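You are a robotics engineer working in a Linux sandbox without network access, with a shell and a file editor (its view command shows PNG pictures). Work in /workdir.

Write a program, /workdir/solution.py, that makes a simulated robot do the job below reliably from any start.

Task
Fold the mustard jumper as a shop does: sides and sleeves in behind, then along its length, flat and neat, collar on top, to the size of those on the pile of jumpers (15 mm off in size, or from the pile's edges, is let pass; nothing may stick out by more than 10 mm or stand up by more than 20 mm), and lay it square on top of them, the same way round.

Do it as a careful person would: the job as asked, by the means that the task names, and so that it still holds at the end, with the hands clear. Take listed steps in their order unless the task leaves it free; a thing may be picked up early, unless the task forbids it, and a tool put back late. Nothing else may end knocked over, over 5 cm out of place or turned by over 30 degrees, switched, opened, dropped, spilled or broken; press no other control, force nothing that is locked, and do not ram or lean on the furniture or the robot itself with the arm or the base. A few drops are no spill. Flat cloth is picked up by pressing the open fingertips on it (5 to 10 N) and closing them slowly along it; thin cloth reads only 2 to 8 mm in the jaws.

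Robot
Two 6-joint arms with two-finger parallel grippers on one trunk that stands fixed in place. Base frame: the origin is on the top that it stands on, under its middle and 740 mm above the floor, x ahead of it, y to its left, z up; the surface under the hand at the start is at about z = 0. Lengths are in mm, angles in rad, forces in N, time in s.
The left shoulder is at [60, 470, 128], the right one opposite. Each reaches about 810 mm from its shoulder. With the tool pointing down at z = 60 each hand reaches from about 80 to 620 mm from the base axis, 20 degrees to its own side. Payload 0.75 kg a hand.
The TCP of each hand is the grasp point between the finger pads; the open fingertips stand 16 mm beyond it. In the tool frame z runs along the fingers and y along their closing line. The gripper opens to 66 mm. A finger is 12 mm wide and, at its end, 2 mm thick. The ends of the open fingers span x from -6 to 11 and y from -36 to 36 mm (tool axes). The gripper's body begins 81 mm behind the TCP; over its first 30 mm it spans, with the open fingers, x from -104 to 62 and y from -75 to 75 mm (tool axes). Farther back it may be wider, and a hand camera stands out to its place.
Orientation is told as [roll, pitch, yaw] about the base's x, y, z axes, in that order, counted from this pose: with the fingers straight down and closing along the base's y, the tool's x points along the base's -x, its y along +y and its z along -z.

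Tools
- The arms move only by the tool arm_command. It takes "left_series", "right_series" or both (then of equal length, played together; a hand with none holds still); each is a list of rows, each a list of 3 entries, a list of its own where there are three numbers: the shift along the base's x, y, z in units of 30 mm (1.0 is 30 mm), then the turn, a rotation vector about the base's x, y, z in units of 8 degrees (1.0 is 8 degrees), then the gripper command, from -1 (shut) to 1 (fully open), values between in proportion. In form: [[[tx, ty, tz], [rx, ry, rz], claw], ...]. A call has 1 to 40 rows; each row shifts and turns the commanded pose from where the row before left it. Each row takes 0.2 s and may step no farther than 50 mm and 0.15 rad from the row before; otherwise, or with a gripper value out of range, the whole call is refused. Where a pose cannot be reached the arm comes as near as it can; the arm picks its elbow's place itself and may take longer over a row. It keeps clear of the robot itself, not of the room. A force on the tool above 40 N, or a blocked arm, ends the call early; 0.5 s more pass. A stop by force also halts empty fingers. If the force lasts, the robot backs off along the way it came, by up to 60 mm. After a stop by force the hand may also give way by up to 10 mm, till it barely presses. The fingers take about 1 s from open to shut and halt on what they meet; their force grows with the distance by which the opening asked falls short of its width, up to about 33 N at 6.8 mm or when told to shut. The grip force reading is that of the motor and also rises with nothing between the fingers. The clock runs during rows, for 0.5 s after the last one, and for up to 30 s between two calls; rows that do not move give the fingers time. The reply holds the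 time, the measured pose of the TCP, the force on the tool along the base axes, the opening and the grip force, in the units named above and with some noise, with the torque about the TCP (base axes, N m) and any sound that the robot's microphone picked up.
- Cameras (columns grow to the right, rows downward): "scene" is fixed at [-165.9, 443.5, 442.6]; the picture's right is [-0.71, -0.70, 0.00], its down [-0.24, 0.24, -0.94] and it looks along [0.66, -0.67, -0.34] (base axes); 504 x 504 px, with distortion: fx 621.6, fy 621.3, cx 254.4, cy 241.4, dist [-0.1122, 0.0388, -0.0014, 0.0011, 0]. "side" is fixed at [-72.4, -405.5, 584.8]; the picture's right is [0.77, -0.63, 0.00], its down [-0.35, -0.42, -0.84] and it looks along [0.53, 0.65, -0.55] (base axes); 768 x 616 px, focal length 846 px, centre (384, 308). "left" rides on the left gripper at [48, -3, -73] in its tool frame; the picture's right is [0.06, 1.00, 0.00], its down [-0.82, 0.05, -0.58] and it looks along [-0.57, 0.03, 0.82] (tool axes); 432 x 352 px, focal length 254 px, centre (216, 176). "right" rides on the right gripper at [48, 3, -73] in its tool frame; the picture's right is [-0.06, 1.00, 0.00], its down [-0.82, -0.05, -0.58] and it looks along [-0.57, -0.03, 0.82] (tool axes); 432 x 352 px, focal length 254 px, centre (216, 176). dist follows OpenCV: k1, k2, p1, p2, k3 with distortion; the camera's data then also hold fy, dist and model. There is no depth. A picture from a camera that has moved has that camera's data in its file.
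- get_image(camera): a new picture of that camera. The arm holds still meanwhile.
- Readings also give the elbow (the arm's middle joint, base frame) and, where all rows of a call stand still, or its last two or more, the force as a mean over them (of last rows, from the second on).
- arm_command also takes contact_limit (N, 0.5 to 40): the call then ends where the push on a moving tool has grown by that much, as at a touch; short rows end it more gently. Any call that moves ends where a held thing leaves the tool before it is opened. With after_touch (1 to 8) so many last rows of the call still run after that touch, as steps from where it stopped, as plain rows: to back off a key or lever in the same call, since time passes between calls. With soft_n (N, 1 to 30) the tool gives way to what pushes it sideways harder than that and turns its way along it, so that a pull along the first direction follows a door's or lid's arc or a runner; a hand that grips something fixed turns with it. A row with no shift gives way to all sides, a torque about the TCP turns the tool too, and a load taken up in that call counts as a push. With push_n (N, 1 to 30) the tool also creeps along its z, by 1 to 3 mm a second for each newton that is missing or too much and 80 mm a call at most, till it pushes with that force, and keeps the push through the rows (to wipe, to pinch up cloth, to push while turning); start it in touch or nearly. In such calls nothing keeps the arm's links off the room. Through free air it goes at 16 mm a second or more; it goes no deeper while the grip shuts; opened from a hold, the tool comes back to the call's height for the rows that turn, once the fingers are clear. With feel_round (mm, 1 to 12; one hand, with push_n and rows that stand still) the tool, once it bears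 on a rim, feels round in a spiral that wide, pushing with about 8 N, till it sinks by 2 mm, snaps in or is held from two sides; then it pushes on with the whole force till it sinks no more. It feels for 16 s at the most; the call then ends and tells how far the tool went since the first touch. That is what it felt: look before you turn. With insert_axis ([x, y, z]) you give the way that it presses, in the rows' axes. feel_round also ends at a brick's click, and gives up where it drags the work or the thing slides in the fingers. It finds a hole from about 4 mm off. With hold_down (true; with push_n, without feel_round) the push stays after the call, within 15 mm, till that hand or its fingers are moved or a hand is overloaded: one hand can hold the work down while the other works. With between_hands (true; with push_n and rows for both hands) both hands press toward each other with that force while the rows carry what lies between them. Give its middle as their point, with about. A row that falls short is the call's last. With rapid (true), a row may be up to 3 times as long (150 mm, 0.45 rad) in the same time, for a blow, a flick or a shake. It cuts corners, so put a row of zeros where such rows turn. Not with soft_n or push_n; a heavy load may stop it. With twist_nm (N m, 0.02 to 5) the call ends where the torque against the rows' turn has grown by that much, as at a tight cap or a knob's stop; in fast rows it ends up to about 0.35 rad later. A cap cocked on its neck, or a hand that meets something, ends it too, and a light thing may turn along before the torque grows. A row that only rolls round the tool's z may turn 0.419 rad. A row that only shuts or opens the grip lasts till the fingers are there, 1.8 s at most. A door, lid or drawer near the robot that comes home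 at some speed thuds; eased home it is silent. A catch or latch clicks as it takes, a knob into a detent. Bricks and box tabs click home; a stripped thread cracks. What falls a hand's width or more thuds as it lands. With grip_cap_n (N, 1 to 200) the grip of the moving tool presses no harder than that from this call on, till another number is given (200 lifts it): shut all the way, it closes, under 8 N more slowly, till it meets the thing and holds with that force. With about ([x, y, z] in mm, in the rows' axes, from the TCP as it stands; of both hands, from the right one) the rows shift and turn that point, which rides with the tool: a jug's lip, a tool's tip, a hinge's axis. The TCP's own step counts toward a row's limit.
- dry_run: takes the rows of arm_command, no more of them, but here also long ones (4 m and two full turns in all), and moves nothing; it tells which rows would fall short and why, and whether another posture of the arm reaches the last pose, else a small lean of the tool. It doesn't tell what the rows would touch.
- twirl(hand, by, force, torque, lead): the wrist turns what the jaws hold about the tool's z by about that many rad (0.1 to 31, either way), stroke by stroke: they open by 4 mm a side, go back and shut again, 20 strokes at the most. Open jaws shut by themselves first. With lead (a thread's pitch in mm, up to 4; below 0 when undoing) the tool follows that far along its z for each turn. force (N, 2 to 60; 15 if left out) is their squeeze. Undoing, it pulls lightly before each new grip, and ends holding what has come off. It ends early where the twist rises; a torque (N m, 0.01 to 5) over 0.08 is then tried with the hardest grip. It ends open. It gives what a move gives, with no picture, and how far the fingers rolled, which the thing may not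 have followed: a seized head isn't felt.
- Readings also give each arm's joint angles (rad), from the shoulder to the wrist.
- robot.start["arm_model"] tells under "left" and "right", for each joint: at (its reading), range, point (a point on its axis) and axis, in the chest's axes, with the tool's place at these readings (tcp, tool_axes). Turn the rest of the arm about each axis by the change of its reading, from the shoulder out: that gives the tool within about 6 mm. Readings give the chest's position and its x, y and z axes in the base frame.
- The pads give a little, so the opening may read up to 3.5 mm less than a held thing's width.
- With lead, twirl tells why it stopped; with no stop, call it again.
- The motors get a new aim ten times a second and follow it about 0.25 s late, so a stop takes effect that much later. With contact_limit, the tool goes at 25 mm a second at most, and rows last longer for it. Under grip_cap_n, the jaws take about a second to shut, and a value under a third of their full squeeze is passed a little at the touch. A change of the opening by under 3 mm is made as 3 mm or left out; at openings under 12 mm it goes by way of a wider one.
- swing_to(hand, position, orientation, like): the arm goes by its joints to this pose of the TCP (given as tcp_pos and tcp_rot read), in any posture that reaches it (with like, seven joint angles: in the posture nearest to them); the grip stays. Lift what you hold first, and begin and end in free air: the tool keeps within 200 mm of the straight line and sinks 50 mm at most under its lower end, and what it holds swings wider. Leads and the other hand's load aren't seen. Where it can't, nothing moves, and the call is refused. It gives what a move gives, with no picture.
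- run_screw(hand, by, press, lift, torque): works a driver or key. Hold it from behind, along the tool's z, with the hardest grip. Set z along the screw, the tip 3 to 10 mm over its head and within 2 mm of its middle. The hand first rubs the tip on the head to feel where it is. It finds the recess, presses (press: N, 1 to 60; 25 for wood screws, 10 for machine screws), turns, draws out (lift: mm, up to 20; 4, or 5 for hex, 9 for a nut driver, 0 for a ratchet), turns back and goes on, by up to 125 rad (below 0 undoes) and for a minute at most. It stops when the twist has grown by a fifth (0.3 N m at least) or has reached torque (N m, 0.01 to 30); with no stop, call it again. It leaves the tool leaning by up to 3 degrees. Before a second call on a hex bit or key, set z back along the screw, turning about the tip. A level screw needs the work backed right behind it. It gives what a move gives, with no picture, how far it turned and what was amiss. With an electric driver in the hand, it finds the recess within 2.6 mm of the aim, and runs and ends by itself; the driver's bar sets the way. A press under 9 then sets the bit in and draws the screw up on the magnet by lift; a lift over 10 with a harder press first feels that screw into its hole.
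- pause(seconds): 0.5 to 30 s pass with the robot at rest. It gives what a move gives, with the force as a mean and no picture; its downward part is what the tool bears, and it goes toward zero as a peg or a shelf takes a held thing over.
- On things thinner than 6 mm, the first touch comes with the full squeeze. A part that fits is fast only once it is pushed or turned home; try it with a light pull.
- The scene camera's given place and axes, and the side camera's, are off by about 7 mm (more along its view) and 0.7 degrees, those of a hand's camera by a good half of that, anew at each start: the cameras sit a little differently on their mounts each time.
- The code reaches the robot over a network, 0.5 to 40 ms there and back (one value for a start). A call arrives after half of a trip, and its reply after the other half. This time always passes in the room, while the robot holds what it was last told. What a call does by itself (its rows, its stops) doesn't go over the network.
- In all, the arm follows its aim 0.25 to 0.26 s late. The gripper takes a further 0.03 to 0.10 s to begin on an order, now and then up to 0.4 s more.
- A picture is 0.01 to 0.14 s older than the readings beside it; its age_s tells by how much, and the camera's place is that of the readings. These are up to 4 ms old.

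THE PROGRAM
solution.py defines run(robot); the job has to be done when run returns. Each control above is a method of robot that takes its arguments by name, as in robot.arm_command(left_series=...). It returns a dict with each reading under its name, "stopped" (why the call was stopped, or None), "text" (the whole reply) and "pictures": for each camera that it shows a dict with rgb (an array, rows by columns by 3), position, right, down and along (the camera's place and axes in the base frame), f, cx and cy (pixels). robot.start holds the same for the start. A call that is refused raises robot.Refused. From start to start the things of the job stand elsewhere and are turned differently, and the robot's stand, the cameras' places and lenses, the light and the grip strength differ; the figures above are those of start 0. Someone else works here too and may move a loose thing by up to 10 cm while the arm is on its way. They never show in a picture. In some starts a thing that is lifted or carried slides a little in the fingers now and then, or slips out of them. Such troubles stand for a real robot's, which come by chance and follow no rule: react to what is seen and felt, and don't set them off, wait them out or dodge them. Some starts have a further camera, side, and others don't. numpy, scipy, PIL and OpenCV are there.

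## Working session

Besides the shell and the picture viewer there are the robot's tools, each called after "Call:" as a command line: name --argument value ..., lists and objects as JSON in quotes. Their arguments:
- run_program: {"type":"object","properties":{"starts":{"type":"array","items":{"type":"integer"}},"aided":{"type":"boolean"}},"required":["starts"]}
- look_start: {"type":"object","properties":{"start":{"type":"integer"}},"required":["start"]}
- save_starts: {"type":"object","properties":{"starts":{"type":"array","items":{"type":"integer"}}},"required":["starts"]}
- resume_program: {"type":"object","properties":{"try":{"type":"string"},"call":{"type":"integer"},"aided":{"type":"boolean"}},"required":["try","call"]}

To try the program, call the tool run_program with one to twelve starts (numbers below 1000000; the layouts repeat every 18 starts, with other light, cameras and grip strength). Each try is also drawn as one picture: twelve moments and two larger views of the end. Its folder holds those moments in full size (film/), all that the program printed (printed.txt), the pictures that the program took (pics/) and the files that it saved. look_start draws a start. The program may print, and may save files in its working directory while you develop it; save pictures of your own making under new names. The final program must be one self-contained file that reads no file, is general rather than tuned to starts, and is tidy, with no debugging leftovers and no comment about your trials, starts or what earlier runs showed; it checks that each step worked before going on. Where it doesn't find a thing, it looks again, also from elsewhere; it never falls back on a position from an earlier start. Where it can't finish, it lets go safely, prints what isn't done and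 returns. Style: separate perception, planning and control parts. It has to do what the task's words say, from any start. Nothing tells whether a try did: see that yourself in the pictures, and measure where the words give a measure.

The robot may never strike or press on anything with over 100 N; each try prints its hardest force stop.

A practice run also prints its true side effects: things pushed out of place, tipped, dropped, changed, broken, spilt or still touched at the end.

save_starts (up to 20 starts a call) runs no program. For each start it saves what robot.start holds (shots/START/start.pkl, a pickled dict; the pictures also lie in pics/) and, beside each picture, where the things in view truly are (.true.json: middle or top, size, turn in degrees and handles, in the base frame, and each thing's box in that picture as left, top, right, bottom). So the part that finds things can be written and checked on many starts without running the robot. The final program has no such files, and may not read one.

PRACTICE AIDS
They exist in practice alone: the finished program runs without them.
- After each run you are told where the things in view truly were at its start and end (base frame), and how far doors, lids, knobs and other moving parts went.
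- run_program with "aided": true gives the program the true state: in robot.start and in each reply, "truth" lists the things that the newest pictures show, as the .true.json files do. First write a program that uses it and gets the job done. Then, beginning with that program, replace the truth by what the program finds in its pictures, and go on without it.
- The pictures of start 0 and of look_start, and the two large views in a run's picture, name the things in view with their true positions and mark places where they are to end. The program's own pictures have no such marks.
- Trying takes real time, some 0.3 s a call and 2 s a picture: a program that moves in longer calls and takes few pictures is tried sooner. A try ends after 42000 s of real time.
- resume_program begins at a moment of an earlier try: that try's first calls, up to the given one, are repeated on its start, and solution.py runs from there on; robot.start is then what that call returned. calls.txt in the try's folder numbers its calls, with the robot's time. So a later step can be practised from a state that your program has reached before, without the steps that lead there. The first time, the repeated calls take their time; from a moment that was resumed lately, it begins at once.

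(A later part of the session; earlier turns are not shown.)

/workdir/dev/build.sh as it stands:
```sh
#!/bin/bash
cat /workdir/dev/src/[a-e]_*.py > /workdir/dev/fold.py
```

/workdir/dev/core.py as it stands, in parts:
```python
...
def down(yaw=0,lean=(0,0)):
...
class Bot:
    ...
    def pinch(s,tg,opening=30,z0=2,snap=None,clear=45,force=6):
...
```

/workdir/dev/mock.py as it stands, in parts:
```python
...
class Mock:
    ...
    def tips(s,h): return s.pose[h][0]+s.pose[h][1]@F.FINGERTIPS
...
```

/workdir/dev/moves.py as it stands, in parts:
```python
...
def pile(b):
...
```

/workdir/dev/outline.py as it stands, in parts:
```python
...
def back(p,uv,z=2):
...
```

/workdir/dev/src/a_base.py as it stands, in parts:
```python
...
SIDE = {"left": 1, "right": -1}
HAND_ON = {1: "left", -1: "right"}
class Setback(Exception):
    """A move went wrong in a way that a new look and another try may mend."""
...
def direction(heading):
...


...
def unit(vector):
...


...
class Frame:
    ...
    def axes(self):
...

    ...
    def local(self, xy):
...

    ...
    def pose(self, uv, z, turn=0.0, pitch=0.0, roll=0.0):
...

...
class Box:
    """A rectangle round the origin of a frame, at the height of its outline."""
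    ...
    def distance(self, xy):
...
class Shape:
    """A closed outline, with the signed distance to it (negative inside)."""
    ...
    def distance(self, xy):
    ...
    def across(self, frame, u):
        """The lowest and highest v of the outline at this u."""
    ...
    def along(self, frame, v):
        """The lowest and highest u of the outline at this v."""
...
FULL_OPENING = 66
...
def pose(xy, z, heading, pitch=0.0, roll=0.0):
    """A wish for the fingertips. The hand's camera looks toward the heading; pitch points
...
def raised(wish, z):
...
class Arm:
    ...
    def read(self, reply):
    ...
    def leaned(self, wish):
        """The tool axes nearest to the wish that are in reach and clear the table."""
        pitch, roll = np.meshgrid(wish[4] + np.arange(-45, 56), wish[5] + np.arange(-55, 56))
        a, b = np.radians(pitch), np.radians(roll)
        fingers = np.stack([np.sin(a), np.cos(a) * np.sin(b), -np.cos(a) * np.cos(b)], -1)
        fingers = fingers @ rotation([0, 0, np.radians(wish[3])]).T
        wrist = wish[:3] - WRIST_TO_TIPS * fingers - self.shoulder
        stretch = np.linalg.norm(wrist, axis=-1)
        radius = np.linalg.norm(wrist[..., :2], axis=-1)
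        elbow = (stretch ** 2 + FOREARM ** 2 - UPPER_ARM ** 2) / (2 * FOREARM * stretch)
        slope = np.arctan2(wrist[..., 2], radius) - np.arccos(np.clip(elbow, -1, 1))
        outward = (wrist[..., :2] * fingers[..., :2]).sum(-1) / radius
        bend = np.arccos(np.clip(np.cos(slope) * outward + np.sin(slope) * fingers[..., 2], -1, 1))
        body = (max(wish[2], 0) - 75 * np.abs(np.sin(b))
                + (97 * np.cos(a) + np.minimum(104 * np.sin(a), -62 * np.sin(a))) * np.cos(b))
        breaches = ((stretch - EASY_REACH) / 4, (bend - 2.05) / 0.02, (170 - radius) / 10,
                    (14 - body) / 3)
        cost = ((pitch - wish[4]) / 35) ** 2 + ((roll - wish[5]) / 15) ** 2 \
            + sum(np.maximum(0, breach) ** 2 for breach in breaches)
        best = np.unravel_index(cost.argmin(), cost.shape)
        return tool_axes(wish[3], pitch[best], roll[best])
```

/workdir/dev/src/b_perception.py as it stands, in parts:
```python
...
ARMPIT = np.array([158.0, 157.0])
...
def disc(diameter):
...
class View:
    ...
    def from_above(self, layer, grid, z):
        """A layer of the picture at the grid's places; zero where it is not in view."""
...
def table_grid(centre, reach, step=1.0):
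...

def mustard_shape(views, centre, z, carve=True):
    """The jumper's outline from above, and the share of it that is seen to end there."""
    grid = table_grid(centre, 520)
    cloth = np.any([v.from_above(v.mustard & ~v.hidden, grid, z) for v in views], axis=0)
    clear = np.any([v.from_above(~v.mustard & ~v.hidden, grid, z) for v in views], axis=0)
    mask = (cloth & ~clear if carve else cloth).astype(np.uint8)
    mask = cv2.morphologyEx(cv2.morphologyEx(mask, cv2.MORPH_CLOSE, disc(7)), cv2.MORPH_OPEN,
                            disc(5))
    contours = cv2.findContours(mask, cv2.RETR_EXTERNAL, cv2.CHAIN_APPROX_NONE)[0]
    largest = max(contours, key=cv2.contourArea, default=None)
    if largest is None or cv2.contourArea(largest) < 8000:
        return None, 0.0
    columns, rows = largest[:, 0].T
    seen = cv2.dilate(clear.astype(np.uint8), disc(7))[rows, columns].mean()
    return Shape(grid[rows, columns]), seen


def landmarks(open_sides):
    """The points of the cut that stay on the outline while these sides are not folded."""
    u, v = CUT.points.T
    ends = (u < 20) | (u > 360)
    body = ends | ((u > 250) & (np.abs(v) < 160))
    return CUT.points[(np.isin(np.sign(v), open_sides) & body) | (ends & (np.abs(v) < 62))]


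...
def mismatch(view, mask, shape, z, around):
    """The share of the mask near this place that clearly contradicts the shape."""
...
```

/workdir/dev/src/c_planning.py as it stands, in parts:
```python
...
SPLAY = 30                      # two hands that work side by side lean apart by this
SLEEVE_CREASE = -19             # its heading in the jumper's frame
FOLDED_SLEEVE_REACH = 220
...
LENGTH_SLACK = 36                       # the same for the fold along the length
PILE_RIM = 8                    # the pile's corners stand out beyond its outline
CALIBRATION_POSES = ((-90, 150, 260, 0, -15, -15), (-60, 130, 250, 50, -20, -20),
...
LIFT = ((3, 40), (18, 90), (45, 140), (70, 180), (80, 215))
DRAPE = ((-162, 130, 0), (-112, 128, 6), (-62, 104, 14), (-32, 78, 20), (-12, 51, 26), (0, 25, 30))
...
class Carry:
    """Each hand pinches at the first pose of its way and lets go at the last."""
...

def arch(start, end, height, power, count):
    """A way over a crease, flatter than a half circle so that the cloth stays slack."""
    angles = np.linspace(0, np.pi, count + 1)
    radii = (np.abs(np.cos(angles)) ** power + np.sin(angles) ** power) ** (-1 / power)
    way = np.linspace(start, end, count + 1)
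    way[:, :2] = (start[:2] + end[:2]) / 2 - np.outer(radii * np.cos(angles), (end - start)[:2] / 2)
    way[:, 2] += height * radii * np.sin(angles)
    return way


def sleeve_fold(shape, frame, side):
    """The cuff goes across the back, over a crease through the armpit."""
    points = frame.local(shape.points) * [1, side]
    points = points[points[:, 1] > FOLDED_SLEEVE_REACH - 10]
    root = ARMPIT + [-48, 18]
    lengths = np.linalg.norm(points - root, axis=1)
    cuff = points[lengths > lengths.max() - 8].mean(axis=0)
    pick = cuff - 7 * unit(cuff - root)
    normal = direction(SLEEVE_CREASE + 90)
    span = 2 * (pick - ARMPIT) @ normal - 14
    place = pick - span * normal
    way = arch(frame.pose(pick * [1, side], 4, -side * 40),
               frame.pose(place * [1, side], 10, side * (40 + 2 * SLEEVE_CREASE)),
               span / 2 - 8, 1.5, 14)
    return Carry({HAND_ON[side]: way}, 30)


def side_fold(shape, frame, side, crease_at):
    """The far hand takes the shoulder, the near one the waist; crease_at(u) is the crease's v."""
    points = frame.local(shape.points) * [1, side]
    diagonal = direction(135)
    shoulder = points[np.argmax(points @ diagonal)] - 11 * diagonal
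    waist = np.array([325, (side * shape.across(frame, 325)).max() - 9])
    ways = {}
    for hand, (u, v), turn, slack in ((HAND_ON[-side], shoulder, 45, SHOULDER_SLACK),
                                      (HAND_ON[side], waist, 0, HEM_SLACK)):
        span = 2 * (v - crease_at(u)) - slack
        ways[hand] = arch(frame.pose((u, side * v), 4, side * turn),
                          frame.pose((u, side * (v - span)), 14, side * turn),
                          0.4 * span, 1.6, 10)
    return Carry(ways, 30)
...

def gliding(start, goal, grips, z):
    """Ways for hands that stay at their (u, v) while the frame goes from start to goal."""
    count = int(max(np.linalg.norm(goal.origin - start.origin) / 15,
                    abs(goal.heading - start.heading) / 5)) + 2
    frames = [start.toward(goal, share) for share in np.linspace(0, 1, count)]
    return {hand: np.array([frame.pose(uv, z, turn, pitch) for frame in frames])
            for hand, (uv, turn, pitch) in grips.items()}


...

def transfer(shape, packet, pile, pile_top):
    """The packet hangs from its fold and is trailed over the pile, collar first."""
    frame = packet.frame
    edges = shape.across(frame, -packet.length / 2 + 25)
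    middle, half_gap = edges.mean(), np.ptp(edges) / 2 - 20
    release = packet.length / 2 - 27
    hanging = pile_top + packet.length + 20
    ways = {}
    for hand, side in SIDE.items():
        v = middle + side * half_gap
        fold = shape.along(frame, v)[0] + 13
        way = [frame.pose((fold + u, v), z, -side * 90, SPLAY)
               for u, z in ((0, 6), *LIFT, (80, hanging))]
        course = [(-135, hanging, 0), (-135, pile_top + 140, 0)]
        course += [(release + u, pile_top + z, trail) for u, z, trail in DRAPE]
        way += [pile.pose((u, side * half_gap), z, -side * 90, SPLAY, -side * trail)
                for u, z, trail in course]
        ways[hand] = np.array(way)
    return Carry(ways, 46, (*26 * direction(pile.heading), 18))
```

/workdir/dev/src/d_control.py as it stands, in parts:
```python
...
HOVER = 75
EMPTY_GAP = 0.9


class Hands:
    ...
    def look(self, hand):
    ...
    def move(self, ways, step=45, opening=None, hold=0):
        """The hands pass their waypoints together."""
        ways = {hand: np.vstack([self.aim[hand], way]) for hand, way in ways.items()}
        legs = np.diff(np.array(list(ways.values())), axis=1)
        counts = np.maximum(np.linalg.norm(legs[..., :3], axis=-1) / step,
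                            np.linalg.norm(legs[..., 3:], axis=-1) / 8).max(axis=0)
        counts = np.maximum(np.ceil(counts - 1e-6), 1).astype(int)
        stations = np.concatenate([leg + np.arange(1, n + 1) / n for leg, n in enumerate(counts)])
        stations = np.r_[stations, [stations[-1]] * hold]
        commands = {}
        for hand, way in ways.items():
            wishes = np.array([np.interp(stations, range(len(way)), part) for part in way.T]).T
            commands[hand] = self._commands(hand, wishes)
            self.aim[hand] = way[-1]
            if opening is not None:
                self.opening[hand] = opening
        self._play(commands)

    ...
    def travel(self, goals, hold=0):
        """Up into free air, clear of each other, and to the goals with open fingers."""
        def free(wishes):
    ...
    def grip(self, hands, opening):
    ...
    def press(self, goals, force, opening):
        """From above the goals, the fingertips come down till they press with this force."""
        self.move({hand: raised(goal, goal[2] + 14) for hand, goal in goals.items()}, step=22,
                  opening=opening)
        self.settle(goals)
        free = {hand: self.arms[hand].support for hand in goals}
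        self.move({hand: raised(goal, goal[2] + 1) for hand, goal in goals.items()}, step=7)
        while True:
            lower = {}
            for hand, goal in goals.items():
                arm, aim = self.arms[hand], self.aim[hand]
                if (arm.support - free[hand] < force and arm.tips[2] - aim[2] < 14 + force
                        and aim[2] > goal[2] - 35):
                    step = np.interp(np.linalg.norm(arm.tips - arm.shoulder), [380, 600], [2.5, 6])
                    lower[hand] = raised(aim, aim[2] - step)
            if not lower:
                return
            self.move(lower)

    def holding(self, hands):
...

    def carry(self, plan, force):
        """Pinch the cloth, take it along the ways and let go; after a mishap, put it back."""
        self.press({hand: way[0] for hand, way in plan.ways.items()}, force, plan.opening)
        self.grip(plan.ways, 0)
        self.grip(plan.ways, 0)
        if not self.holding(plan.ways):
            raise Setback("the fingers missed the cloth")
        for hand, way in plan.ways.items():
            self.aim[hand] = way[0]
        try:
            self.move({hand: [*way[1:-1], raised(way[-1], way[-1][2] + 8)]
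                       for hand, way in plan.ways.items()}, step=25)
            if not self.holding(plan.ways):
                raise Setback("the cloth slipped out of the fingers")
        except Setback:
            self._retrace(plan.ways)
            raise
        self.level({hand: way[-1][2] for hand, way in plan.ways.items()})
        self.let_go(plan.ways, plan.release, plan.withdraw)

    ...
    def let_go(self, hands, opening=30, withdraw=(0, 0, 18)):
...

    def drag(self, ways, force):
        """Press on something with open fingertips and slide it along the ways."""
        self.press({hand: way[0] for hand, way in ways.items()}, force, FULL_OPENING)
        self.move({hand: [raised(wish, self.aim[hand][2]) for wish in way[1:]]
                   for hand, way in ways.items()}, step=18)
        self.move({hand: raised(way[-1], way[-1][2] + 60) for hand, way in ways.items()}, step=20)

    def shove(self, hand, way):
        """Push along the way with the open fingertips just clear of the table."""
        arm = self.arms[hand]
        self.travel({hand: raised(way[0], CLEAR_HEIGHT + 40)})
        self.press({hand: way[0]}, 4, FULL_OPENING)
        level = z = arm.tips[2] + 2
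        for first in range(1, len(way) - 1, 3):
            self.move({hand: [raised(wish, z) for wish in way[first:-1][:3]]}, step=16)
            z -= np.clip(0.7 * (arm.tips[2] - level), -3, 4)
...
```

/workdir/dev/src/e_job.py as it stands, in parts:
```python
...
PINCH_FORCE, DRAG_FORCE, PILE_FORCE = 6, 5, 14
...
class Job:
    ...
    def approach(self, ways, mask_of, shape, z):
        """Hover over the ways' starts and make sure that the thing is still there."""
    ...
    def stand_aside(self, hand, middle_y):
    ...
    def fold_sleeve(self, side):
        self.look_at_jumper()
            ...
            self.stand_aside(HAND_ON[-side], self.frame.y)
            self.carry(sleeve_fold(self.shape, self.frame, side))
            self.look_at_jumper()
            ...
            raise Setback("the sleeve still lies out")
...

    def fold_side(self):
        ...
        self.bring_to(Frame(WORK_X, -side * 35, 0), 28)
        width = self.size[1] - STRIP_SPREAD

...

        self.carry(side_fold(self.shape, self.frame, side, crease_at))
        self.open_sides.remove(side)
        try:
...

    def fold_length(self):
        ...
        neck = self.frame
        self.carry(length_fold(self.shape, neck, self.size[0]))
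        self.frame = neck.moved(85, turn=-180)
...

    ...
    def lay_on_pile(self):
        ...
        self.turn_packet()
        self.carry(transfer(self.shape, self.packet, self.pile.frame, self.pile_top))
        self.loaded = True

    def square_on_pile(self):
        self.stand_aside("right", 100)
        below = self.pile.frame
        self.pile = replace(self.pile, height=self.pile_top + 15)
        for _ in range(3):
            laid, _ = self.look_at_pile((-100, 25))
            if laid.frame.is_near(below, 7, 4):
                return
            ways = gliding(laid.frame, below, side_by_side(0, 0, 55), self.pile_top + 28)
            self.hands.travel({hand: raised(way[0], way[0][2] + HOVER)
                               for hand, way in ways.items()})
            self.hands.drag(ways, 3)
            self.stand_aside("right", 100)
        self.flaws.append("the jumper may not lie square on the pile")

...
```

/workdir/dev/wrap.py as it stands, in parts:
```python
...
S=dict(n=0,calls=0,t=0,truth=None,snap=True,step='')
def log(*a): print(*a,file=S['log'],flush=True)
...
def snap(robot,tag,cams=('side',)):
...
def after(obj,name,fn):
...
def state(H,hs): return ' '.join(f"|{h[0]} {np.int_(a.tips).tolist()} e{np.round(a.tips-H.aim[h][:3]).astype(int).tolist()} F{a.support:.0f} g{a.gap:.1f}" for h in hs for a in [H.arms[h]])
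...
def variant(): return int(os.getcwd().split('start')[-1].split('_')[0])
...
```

```bash
cd /workdir/dev; cp -r src /tmp/src_024; python3 - <<'E'
import re
def sub(f,a,b):
    s=open(f).read(); assert s.count(a)==1,(f,a,s.count(a)); open(f,'w').write(s.replace(a,b))
def block(f,start,end,new):
    s=open(f).read(); i=s.index(start); j=s.index(end,i) if end else len(s); open(f,'w').write(s[:i]+new+s[j:])
A,B,C,D,E=['src/'+x for x in('a_base.py','b_perception.py','c_planning.py','d_control.py','e_job.py')]
sub(A,"np.meshgrid(wish[4] + np.arange(-45, 56), wish[5] + np.arange(-55, 56))","np.meshgrid(wish[4] + np.arange(-45, 56), wish[5] + np.arange(-75, 76))")
block(B,"def mustard_shape","def landmarks",'''def outline(mask):
    """The rows and columns round the mask's largest patch, unless that is small."""
    mask = cv2.morphologyEx(mask.astype(np.uint8), cv2.MORPH_CLOSE, disc(7))
    contours = cv2.findContours(cv2.morphologyEx(mask, cv2.MORPH_OPEN, disc(5)),
                                cv2.RETR_EXTERNAL, cv2.CHAIN_APPROX_NONE)[0]
    largest = max(contours, key=cv2.contourArea, default=None)
    if largest is None or cv2.contourArea(largest) < 8000:
        return None
    return tuple(largest[:, 0, ::-1].T)


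def mustard_shape(views, centre, z, carve=True):
    """The jumper's outline from above, and the share of it that is seen to end there."""
    grid = table_grid(centre, 520)
    cloth = np.any([v.from_above(v.mustard & ~v.hidden, grid, z) for v in views], axis=0)
    clear = np.any([v.from_above(~v.mustard & ~v.hidden, grid, z) for v in views], axis=0)
    cells = outline(cloth & ~clear if carve else cloth)
    if cells is None:
        return None, 0.0
    return Shape(grid[cells]), cv2.dilate(clear.astype(np.uint8), disc(7))[cells].mean()


def refined(shape, views, z):
    """The outline, redrawn where these close views look right down on it."""
    grid = table_grid(shape.centroid, np.abs(shape.points - shape.centroid).max() + 30)
    cloth = shape.distance(grid) < 0
    for view in views:
        steep = np.linalg.norm(grid - view.position[:2], axis=-1) < 0.6 * view.position[2]
        seen = steep & (view.from_above(~view.hidden, grid, z) > 0)
        cloth[seen] = view.from_above(view.mustard, grid, z)[seen]
    cells = outline(cloth)
    return Shape(grid[cells]) if cells else shape


''')
block(C,"SLEEVE_CREASE =","PILE_RIM",'''SLEEVE_CREASE = -11             # its heading in the jumper's frame
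FOLDED_SLEEVE_REACH = 220
STRIP_SPREAD = 5                # the strip widens by this when it is folded along its length
WAIST = 336
# The cloth that a crease and its pinch use up.
SLEEVE_SLACK, SHOULDER_SLACK, WAIST_SLACK, LENGTH_SLACK = 24, 36, 20, 26
FOLD_GRIP = (32, 13)            # the packet is pinched this far from its sides and its fold
FOLD_OVERHANG = 18              # once it is laid down, its fold lies this far beyond the pinch
''')
block(C,"def arch(","def gliding",'''def arch(start, end, height, power, count):
    """A way over a crease, flatter than a half circle so that the cloth stays slack. The hand
    rolls only on the way down."""
    angles = np.linspace(0, np.pi, count + 1)
    radii = (np.abs(np.cos(angles)) ** power + np.sin(angles) ** power) ** (-1 / power)
    way = np.linspace(start, end, count + 1)
    way[:, :2] = (start[:2] + end[:2]) / 2 - np.outer(radii * np.cos(angles), (end - start)[:2] / 2)
    way[:, 2] += height * radii * np.sin(angles)
    way[:, 5] = np.interp(angles / np.pi, [0.4, 0.9], [start[5], end[5]])
    return way


def sleeve_fold(shape, frame, side):
    """The cuff goes across the back, over a crease through the armpit."""
    points = frame.local(shape.points) * [1, side]
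    root = ARMPIT + [-48, 18]
    lengths = np.linalg.norm(points - root, axis=1) * (points[:, 1] > FOLDED_SLEEVE_REACH - 20)
    cuff = points[lengths > lengths.max() - 8].mean(axis=0)
    pick = cuff - 7 * unit(cuff - root)
    normal = direction(SLEEVE_CREASE + 90)
    span = 2 * (pick - ARMPIT) @ normal - SLEEVE_SLACK
    place = pick - span * normal
    way = arch(frame.pose(pick * [1, side], 4, -side * 40),
               frame.pose(place * [1, side], 14, side * (40 + 2 * SLEEVE_CREASE), 0, side * 35),
               0.24 * span, 1.7, 14)
    beyond_cuff = direction(frame.heading + side * (2 * SLEEVE_CREASE - 50))
    return Carry({HAND_ON[side]: way}, 30, (*20 * beyond_cuff, 12))


def side_fold(shape, frame, side, width, last):
    """The far hand takes the shoulder, the near one the waist. The first crease lies half the
    width from the middle, and the last one the whole width from the first."""
    points = frame.local(shape.points) * [1, side]
    shoulder = points[np.argmax(points @ direction(135)), 0] + 14
    ways = {}
    for hand, u, slack, z, turn, roll in ((HAND_ON[-side], shoulder, SHOULDER_SLACK, 24, 38, 30),
                                          (HAND_ON[side], WAIST, WAIST_SLACK, 16, 0, 8)):
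        far_edge, edge = np.sort(side * shape.across(frame, u))
        crease = width + far_edge if last else width / 2 + np.clip((far_edge + edge) / 4, -6, 6)
        v = edge - 8
        span = max(2 * (v - crease) - slack, 50)
        ways[hand] = arch(frame.pose((u, side * v), 4, side * turn),
                          frame.pose((u, side * (v - span)), z, -side * turn, 0, side * roll),
                          0.4 * span, 1.6, 10)
    return Carry(ways, 26, (*-8 * side * frame.axes[1], 18))


def length_fold(shape, frame, length):
    """Both corners of the hem go up to the collar."""
    top = frame.local(shape.points)[:, 0].min()
    edges = shape.across(frame, 340)
    ways = {}
    for hand, side in SIDE.items():
        v = side * ((side * edges).max() - 16)
        hem = shape.along(frame, v)[1] - 9
        span = 2 * (hem - top - length) - LENGTH_SLACK
        ways[hand] = arch(frame.pose((hem, v), 4, -side * 90, SPLAY),
                          frame.pose((hem - span, v), 30, -side * 90, SPLAY, side * 15),
                          0.38 * span, 1.5, 16)
    return Carry(ways, 32, (*-14 * frame.axes[0], 10))


''')
block(C,"def transfer(",None,'''def transfer(shape, packet, pile, pile_top):
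    """The packet hangs from its fold and is trailed over the pile, collar first."""
    frame = packet.frame
    edges = shape.across(frame, -packet.length / 2 + 25)
    middle, half_gap = edges.mean(), max(np.ptp(edges) / 2 - FOLD_GRIP[0], 54)
    release = pile.length / 2 - FOLD_OVERHANG
    hanging = pile_top + packet.length + 25
    ways = {}
    for hand, side in SIDE.items():
        v = middle + side * half_gap
        fold = shape.along(frame, v)[0] + FOLD_GRIP[1]
        way = [frame.pose((fold + u, v), z, -side * 90, SPLAY)
               for u, z in ((0, 10), *LIFT, (80, hanging))]
        course = [(-135, hanging, 0), (-135, pile_top + 140, 0)]
        course += [(release + u, pile_top + z, trail) for u, z, trail in DRAPE]
        way += [pile.frame.pose((u, side * (half_gap - 2)), z, -side * 90, SPLAY, -side * trail)
                for u, z, trail in course]
        ways[hand] = np.array(way)
    return Carry(ways, 46, (*26 * pile.frame.axes[0], 18), 32)


def pats(frame, z):
    """Places for both hands to press the packet flat: at its fold, then in its middle."""
    return [{hand: frame.pose((u, side * 55), z, -side * 90, SPLAY) for hand, side in SIDE.items()}
            for u in (45, -10)]


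''')
sub(D,'''                if (arm.support - free[hand] < force and arm.tips[2] - aim[2] < 14 + force
                        and aim[2] > goal[2] - 35):
''','''                push = arm.support - free[hand]
                if arm.tips[2] < goal[2] + 7:
                    push = max(push, arm.tips[2] - aim[2] - 14)
                else:
                    push -= JOINT_FRICTION
                if push < force and aim[2] > goal[2] - 35:
''')
sub(D,"EMPTY_GAP = 0.9\n","EMPTY_GAP = 0.9\nJOINT_FRICTION = 8              # shows as a force though the hand touches nothing\n")
block(D,"    def carry(self","        for hand, way in plan.ways.items():\n            self.aim",'''    def pinch(self, plan, force):
        """Pinch the cloth at the ways' starts; a hand that misses it tries farther in."""
        empty = plan.ways
        for inward in (0, 6, 12):
            if inward:
                self.let_go(empty, plan.opening)
            self.press({hand: way[0] + np.r_[inward * unit((way[3] - way[0])[:2]), 0, 0, 0, 0]
                        for hand, way in empty.items()}, force, plan.opening)
            self.grip(empty, 0)
            self.grip(empty, 0)
            empty = {hand: way for hand, way in plan.ways.items() if not self.holding([hand])}
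            if not empty:
                return
        raise Setback("the fingers missed the cloth")

    def carry(self, plan, force):
        """Pinch the cloth, take it along the ways and let go; after a mishap, put it back."""
        self.pinch(plan, force)
''')
sub(D,'''    def shove(self''','''    def pat(self, goals, force):
        above = {hand: raised(goal, goal[2] + 45) for hand, goal in goals.items()}
        self.travel(above)
        self.press(goals, force, FULL_OPENING)
        self.move(above, step=20)

    def shove(self''')
sub(E,'''        for hand, way in ways.items():
            view = self.hands.look(hand)
            if mismatch(view, mask_of(view), shape, z, way[0][:2]) > 0.1:
                raise Setback("the work is no longer where it was seen")
''','''        views = [self.hands.look(hand) for hand in ways]
        for view, way in zip(views, ways.values()):
            if mismatch(view, mask_of(view), shape, z, way[0][:2]) > 0.1:
                raise Setback("the work is no longer where it was seen")
        return views
''')
block(E,"    def carry(self","    def drag(self",'''    def carry(self, planner, *details):
        """Plan from the survey, then once more from close by, and carry that out."""
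        shape, self.shape = self.shape, None
        views = self.approach(planner(shape, *details).ways, lambda view: view.mustard, shape, 8)
        self.hands.carry(planner(refined(shape, views, 5), *details), PINCH_FORCE)

''')
sub(E,"self.carry(sleeve_fold(self.shape, self.frame, side))","self.carry(sleeve_fold, self.frame, side)")
block(E,"        width = self.size[1] - STRIP_SPREAD","        self.open_sides.remove(side)",'''        self.carry(side_fold, self.frame, side, self.size[1] - STRIP_SPREAD,
                   len(self.open_sides) == 1)
''')
sub(E,"self.carry(length_fold(self.shape, neck, self.size[0]))","self.carry(length_fold, neck, self.size[0])")
sub(E,"self.carry(transfer(self.shape, self.packet, self.pile.frame, self.pile_top))","self.carry(transfer, self.packet, Box(self.pile.frame, *self.size, 0), self.pile_top)")
sub(E,'''        self.stand_aside("right", 100)
        below = self.pile.frame
        self.pile = replace(self.pile, height=self.pile_top + 15)
        for _ in range(3):
            laid''','''        below = self.pile.frame
        self.pile = replace(self.pile, height=self.pile_top + 15)
        for goals in pats(below, self.pile_top + 25):
            self.hands.pat(goals, PINCH_FORCE)
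        for _ in range(3):
            self.stand_aside("right", 100)
            laid''')
sub(E,'''            self.hands.drag(ways, 3)
            self.stand_aside("right", 100)
''','''            self.hands.drag(ways, 3)
''')
E
./build.sh; cat mock.py | head -90
```

```text
import sys,os,pickle,numpy as np,cv2
sys.path.insert(0,'/workdir/dev')
import fold as F, wrap
from scipy.spatial.distance import cdist
from scipy.spatial.transform import Rotation as Rot
LAY=pickle.load(open('/workdir/dev/layouts.pk','rb'))
BODY=np.array([(x,y,z) for x in(-30,15,62) for y in(-75,-37,0,37,75) for z in(-81,-111)]+[(x,y,z) for x in(-104,-70) for y in(-20,20) for z in(-81,-111,-150)]+[(60,0,-73)]+[(0,y*k,z) for k in(1,-1) for y,z in((36,16),(50,-20),(65,-55))],float)
class Refused(Exception): pass
class Mock:
    Refused=Refused
    def __init__(s,n):
        s.start=pickle.load(open(f'/workdir/shots/{n}/start.pkl','rb')); L=LAY[n]; s.arm={h:F.Arm(s.start,h) for h in F.HANDS}
        s.q={h:a.joints for h,a in s.arm.items()}; s.cmd={h:(a.read_tcp,a.read_axes) for h,a in s.arm.items()}; s.pose=dict(s.cmd); s.gap=dict.fromkeys(F.HANDS,66.); s.F=dict.fromkeys(F.HANDS,0.); s.t=0
        g=F.table_grid(np.array([180,0.]),400,3).reshape(-1,2); s.P=F.Frame(*L['neck'],L['yaw']).world(g[F.CUT.distance(g)<-1.5]); s.z=2; g=g[F.CUT.distance(g)<-1.5]; s.sl=np.abs(g[:,1])>156
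        p=L['pile'].get('blue') or L['pile'].get('green') or ([400,560],-10); s.pile=F.Frame(*p[0],p[1]); s.home=s.pile; s.pick={}; s.worst={}
    def note(s,k,v,*info):
        k=(wrap.S['step'],k)
        if v>s.worst.get(k,(0,))[0]: s.worst[k]=(round(v),*info)
    def tips(s,h): return s.pose[h][0]+s.pose[h][1]@F.FINGERTIPS
    def surface(s,p):
        on=np.abs(s.pile.local(p[:2])).max()<80; c=np.linalg.norm(s.P-p[:2],axis=1).min()<20
        return 77*on+(3 if not on else 20)*c
    def arm_command(s,**k):
        n=len(next(iter(k.values()))); assert n<=40; s.t+=.2*n+.5
        for i in range(n):
            old={h:s.tips(h) for h in F.HANDS}; oldR={h:s.pose[h][1] for h in F.HANDS}; pts={}; opened=[]
            for h,a in s.arm.items():
                if h+'_series' in k:
                    d,w,g=k[h+'_series'][i]; d=np.array(d)*30; w=np.radians(8)*np.array(w); assert np.linalg.norm(d)<=50 and np.linalg.norm(w)<=.15 and -1<=g<=1
                    s.cmd[h]=t,R=s.cmd[h][0]+d,F.rotation(w)@s.cmd[h][1]; p=t+R@F.FINGERTIPS; z=s.surface(p); s.F[h]=max(0,z-p[2])*1.5; p[2]=max(z,p[2])
                    t2,R2,q=a.command_for(p,R,s.q[h]); s.note('jump',np.abs(q-s.q[h]).max()*100-55,h,p.round()); s.q[h]=q; s.pose[h]=t2,R2
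                    s.note('reach',np.linalg.norm(t2+R2@F.FINGERTIPS-p)+200*np.linalg.norm(F.turn_between(R,R2))-2,h,p.round(),q.round(1))
                    if p[2]<30: s.note('tilt',np.degrees(np.arccos(-R[2,2]))-45,h,p.round())
                    if g<-.99 and h not in s.pick and s.surface(p)>0 and s.F[h]>0: s.pick[h]=p[:2]
                    s.gap[h]=max((g+1)*33,4*(h in s.pick))
                    if g>-.9 and h in s.pick: opened.append(h)
                t,R,P,A=a.chain(s.q[h]); B=t+BODY@R.T; C=np.vstack([np.linspace(P[2],P[4],8),np.linspace(P[4],t-R[:,2]*110,4)]); pts[h]=np.vstack([B,C]),np.r_[np.zeros(len(B)),[32]*len(C)]
                s.note('table',8-B[:-6,2].min(),h,t.round()); Q,r=pts[h]
                s.note('pole',(62+r-np.hypot(Q[:,0],Q[:,1])).max(),h,t.round())
                top=77+45*(s.z>50); L=np.abs(s.pile.local(B[:-6,:2])).max(1); s.note('pile',np.minimum(100-15*(wrap.S['step']=='return')-L,top+8-B[:-6,2]).max(),h,t.round())
            s.note('clash',25-(cdist(pts['left'][0],pts['right'][0])-pts['left'][1][:,None]-pts['right'][1]).min(),s.tips('left').round(),s.tips('right').round())
            if opened:
                A=np.array([s.pick.pop(h) for h in opened]); B=np.array([s.tips(h) for h in opened]); Z=B[:,2].mean(); B=B[:,:2]
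                if Z>70:
                    fa=F.Frame(*A.mean(0),F.bearing(A[0]-A[1])-90); fb=F.Frame(*B.mean(0),F.bearing(B[0]-B[1])-90); s.P=fb.world(fa.local(s.P)*[-1,1]+[14,0]); s.z=92
                else:
                    d=F.unit((A-B).sum(0)); M=(A+B)/2; nn=d if len(A)==1 else F.unit((M[0]-M[1])[::-1]*[1,-1]); nn=nn*np.sign(nn@d); m=M.mean(0)-nn*(14 if len(A)>1 else 7); e=(s.P-m)@nn*(s.sl if len(A)==1 else 1)
                    s.P=s.P-2*np.maximum(e,0)[:,None]*nn
            on=[h for h in F.HANDS if s.F[h]>1 and s.gap[h]>60]
            if len(on)==2:
                fa=F.Frame(*(old['left']+old['right'])[:2]/2,F.bearing(old['left']-old['right'])); a,b=s.tips('left'),s.tips('right'); s.P=F.Frame(*(a+b)[:2]/2,F.bearing(a-b)).world(fa.local(s.P))
            p=s.tips('left'); dy=F.wrapped(F.bearing(s.pose['left'][1][:,1])-F.bearing(oldR['left'][:,1])); new=None
            if on==['left'] and p[2]>70: new=F.Frame(*(s.pile.origin+(p-old['left'])[:2]),s.pile.heading+dy)
            elif p[2]<25 and np.abs(s.pile.local(p[:2])).max()<105:
                l=s.pile.local(old['left'][:2]); l=l*min(1,106/np.abs(l).max()); f=F.Frame(*p[:2],s.pile.heading+dy); new=f.moved(*-l)
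            if new:
                if s.z>50: s.P=new.world(s.pile.local(s.P))
                s.pile=new; c=new.world([[92,92],[92,-92],[-92,92],[-92,-92]]); s.note('plate',115-np.linalg.norm(F.densified(c[[0,1,3,2]],10)-[60,470],axis=1).min())
        r=dict(stopped=None,text='',t=s.t)
        for h in F.HANDS:
            q=np.zeros(7); q[F.MOVING_JOINTS]=s.q[h]
            r.update({h+'_tcp_pos':s.pose[h][0],h+'_tcp_rot':Rot.from_matrix(s.pose[h][1]@F.FINGERS_DOWN).as_euler('xyz'),h+'_joint angles':q,h+'_finger_gap':s.gap[h],h+'_force':[0,0,s.F[h]]})
        return r
    def get_image(s,camera):
        if camera not in F.HANDS: return dict(pictures={camera:dict(rgb=np.zeros((9,9,3),np.uint8))})
        t,R=s.pose[camera]; k=F.SIDE[camera]; A=R@Rot.from_matrix(np.array([[.06*k,1,0],[-.82,.05*k,-.58],[-.57,.03*k,.82]]).T).as_matrix(); c=t+R@[48,-3*k,-73]
        u,v=np.meshgrid(np.arange(432)+.5-216,np.arange(352)+.5-176); D=np.dstack([u/254,v/254,u*0+1])@A.T
        at=lambda z:c[:2]+D[...,:2]*(c[2]-z)/np.maximum(-D[...,2:],1e-3)
        im=np.full((352,432,3),(170,125,118),np.uint8); X=at(0); im[(X[...,0]<660)&(np.abs(X[...,1])<750)]=210
        M=np.zeros((1200,2000),np.uint8); I=np.round(s.P+[200,1000]).astype(int); M[I[:,0],I[:,1]]=1; M=cv2.erode(cv2.dilate(M,F.disc(7)),F.disc(3)); X=(at(s.z)+[200,1000]).astype(np.float32)
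        cloth=cv2.remap(M,X[...,1],X[...,0],0)>0; im[cloth]=(200,160,40)
        im[F.Box(s.pile,175,168,0).distance(at(64))<0]=(40,70,125)
        im[np.abs(np.linalg.norm(s.pile.local(at(74))-[-50,0],axis=-1)-25)<3]=(30,50,90)
        if s.z>50: im[cloth]=(200,160,40)
        cv2.fillPoly(im,[np.array([(126,126),(0,157),(0,351),(45,351),(128,151)]),np.array([(296,137),(292,162),(350,351),(431,351),(431,187)])],(8,8,8))
        return dict(pictures={camera:dict(rgb=im,position=c,right=A[:,0],down=A[:,1],along=A[:,2],f=254.,cx=216.,cy=176.)})
if __name__=='__main__':
    if os.environ.get('EXP'): import exp; exp.install(**eval(f"dict({os.environ['EXP']})"))
    for n in map(int,sys.argv[1:]):
        os.makedirs(f'/tmp/mock/start{n}',exist_ok=True); os.chdir(f'/tmp/mock/start{n}'); open('log.txt','w'); m=Mock(n); J=wrap.run(m,snaps=bool(os.environ.get('SNAP')))
        L=open('log.txt').read()
        print(n,LAY[n]['neck'],wrap.fr(m.home),'->',wrap.fr(m.pile),L.strip().split('\n')[-1],'calls',wrap.S['calls'],'drags',L.count('g66.0 |')//2,'reseen',len([l for l in L.split('\n') if 'seen 0' in l and float(l.split()[1])<=.9]),*{l.strip() for l in L.split('\n') if 'SETBACK' in l and 'outline is not' not in l or 'Error' in l})
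        for k,v in m.worst.items(): print('    ',*k,*v)
```

```bash
cd /workdir/dev; sed -i 's/^FOLD_OVERHANG = 18 /FOLD_OVERHANG = 24 /' src/c_planning.py; ./build.sh; nproc; export OMP_NUM_THREADS=1; time (seq 0 17 | xargs -P 6 -n 1 python3 mock.py > /tmp/mock.txt 2>&1); cut -c1-220 /tmp/mock.txt
```

```text
2
1 [184.0, 0.0] (392,544,18.0) -> (390,539,18.4) END [] t 297 real 78 calls 254 drags 5 reseen 0
     lay clash 2 [251. 166. 284.] [211.  68. 285.]
3 [184.0, 0.0] (469,526,-1.0) -> (466,526,-0.6) END [] t 308 real 79 calls 254 drags 5 reseen 0
     lay clash 3 [399. 194. 141.] [356.  99. 142.]
5 [234.0, -150.0] (425,427,10.0) -> (423,425,10.7) END [] t 299 real 80 calls 248 drags 5 reseen 0
     lay clash 3 [408. 189. 127.] [365.  95. 128.]
0 [184.0, 0.0] (400,560,-10.0) -> (395,563,-11.4) END [] t 303 real 81 calls 256 drags 5 reseen 0
     lay clash 2 [240. 144. 286.] [219.  40. 287.]
4 [201.0, 13.0] (428,580,-27.0) -> (429,579,-27.0) END [] t 306 real 81 calls 259 drags 5 reseen 0
     lay clash 2 [227. 163. 290.] [213.  58. 291.]
2 [94.0, -67.0] (400,560,-10.0) -> (399,561,-11.8) END [] t 303 real 83 calls 257 drags 5 reseen 0
     sleeveL pole 13 left [249. -54. 181.]
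     lay clash 3 [232. 167. 289.] [213.  63. 290.]
7 [223.0, -63.0] (449,564,17.0) -> (445,557,17.7) END [] t 298 real 72 calls 252 drags 5 reseen 0
     sleeveR tilt 2 right [404. -21.  29.]
     lay clash 3 [389. 198. 154.] [346. 104. 155.]
8 [123.0, -82.0] (333,529,-9.0) -> (330,530,-11.3) END [] t 313 real 78 calls 255 drags 5 reseen 0
     lay clash 3 [199. 208. 218.] [208. 102. 220.]
     return pile 5 left [347.  62.  16.]
6 [184.0, -50.0] (336,478,21.0) -> (334,477,20.3) END [] t 296 real 81 calls 253 drags 5 reseen 0
     lay clash 2 [238. 143. 287.] [218.  38. 288.]
10 [194.0, -36.0] (329,533,-16.0) -> (326,534,-16.5) END [] t 305 real 77 calls 254 drags 5 reseen 0
     lay clash 2 [198. 206. 242.] [209. 101. 244.]
     return pile 4 left [344.  62.  16.]
11 [219.0, -6.0] (433,571,17.0) -> (429,564,17.4) END [] t 298 real 79 calls 252 drags 5 reseen 0
     lay clash 3 [389. 199. 154.] [345. 104. 155.]
9 [134.0, 0.0] (299,556,7.0) -> (297,559,6.4) END [] t 300 real 84 calls 258 drags 5 reseen 0
     lay clash 2 [238. 211. 207.] [246. 106. 209.]
     return pile 4 left [344.  61.  16.]
13 [159.0, -93.0] (373,550,17.0) -> (371,548,16.3) END [] t 299 real 71 calls 254 drags 5 reseen 0
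     sleeveR tilt 2 right [333.   5.  27.]
     lay clash 3 [244. 158. 286.] [213.  57. 287.]
12 [84.0, 50.0] (301,605,20.0) -> (299,605,18.4) END [] t 305 real 80 calls 262 drags 5 reseen 1
     cal pole 2 right [ 130. -100.  185.]
     sleeveR pole 12 right [249.  64. 170.]
     lay clash 3 [203. 225. 218.] [198. 120. 219.]
     return pile 1 left [335.  60.  16.]
16 [258.0, 7.0] (456,601,-24.0) -> (458,601,-23.5) END [] t 303 real 74 calls 255 drags 5 reseen 0
     turn clash 1 [325.   9. 154.] [ 269. -114.  157.]
     lay clash 3 [234. 178. 288.] [209.  77. 289.]
14 [162.0, -136.0] (394,413,5.0) -> (394,414,5.6) END [] t 289 real 77 calls 247 drags 5 reseen 0
     lay clash 2 [248. 161. 286.] [211.  63. 286.]
17 [209.0, -1.0] (400,560,-10.0) -> (397,563,-10.4) END [] t 302 real 71 calls 254 drags 5 reseen 0
     lay clash 2 [248. 121. 285.] [224.  17. 286.]
15 [137.0, -60.0] (400,560,-10.0) -> (397,562,-10.4) END [] t 293 real 78 calls 245 drags 4 reseen 0
     lay clash 2 [233. 167. 288.] [213.  63. 289.]
real	4m1.511s
user	7m20.433s
sys	0m10.373s
```

```bash
cd /workdir; cat > dev/exp.py <<'E'
"""Hooks for experiments."""
import numpy as np, fold as F, wrap
def install(**k):
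    for a,b in k.items(): assert hasattr(F,a),a; setattr(F,a,b)
def extra():
    def f(r,H,g,*a):
        wrap.snap(H.robot,wrap.S['step']+'_pat')
    wrap.after(F.Hands,'pat',f)
    wrap.after(F.Hands,'level',lambda r,H,hs:wrap.log('  level',wrap.state(H,hs)))
E
cat > solution.py <<'E'
import sys; sys.path.insert(0,'/workdir/dev')
import wrap, exp, fold
N=dict(FOLD_OVERHANG=38); L=dict(SLEEVE_SLACK=34)
VAR={72:N,81:N,74:L,77:L,80:L,85:L}
def run(robot):
    exp.install(**VAR.get(wrap.variant(),{})); exp.extra(); wrap.run(robot)
E
```

```text
(no output)
```

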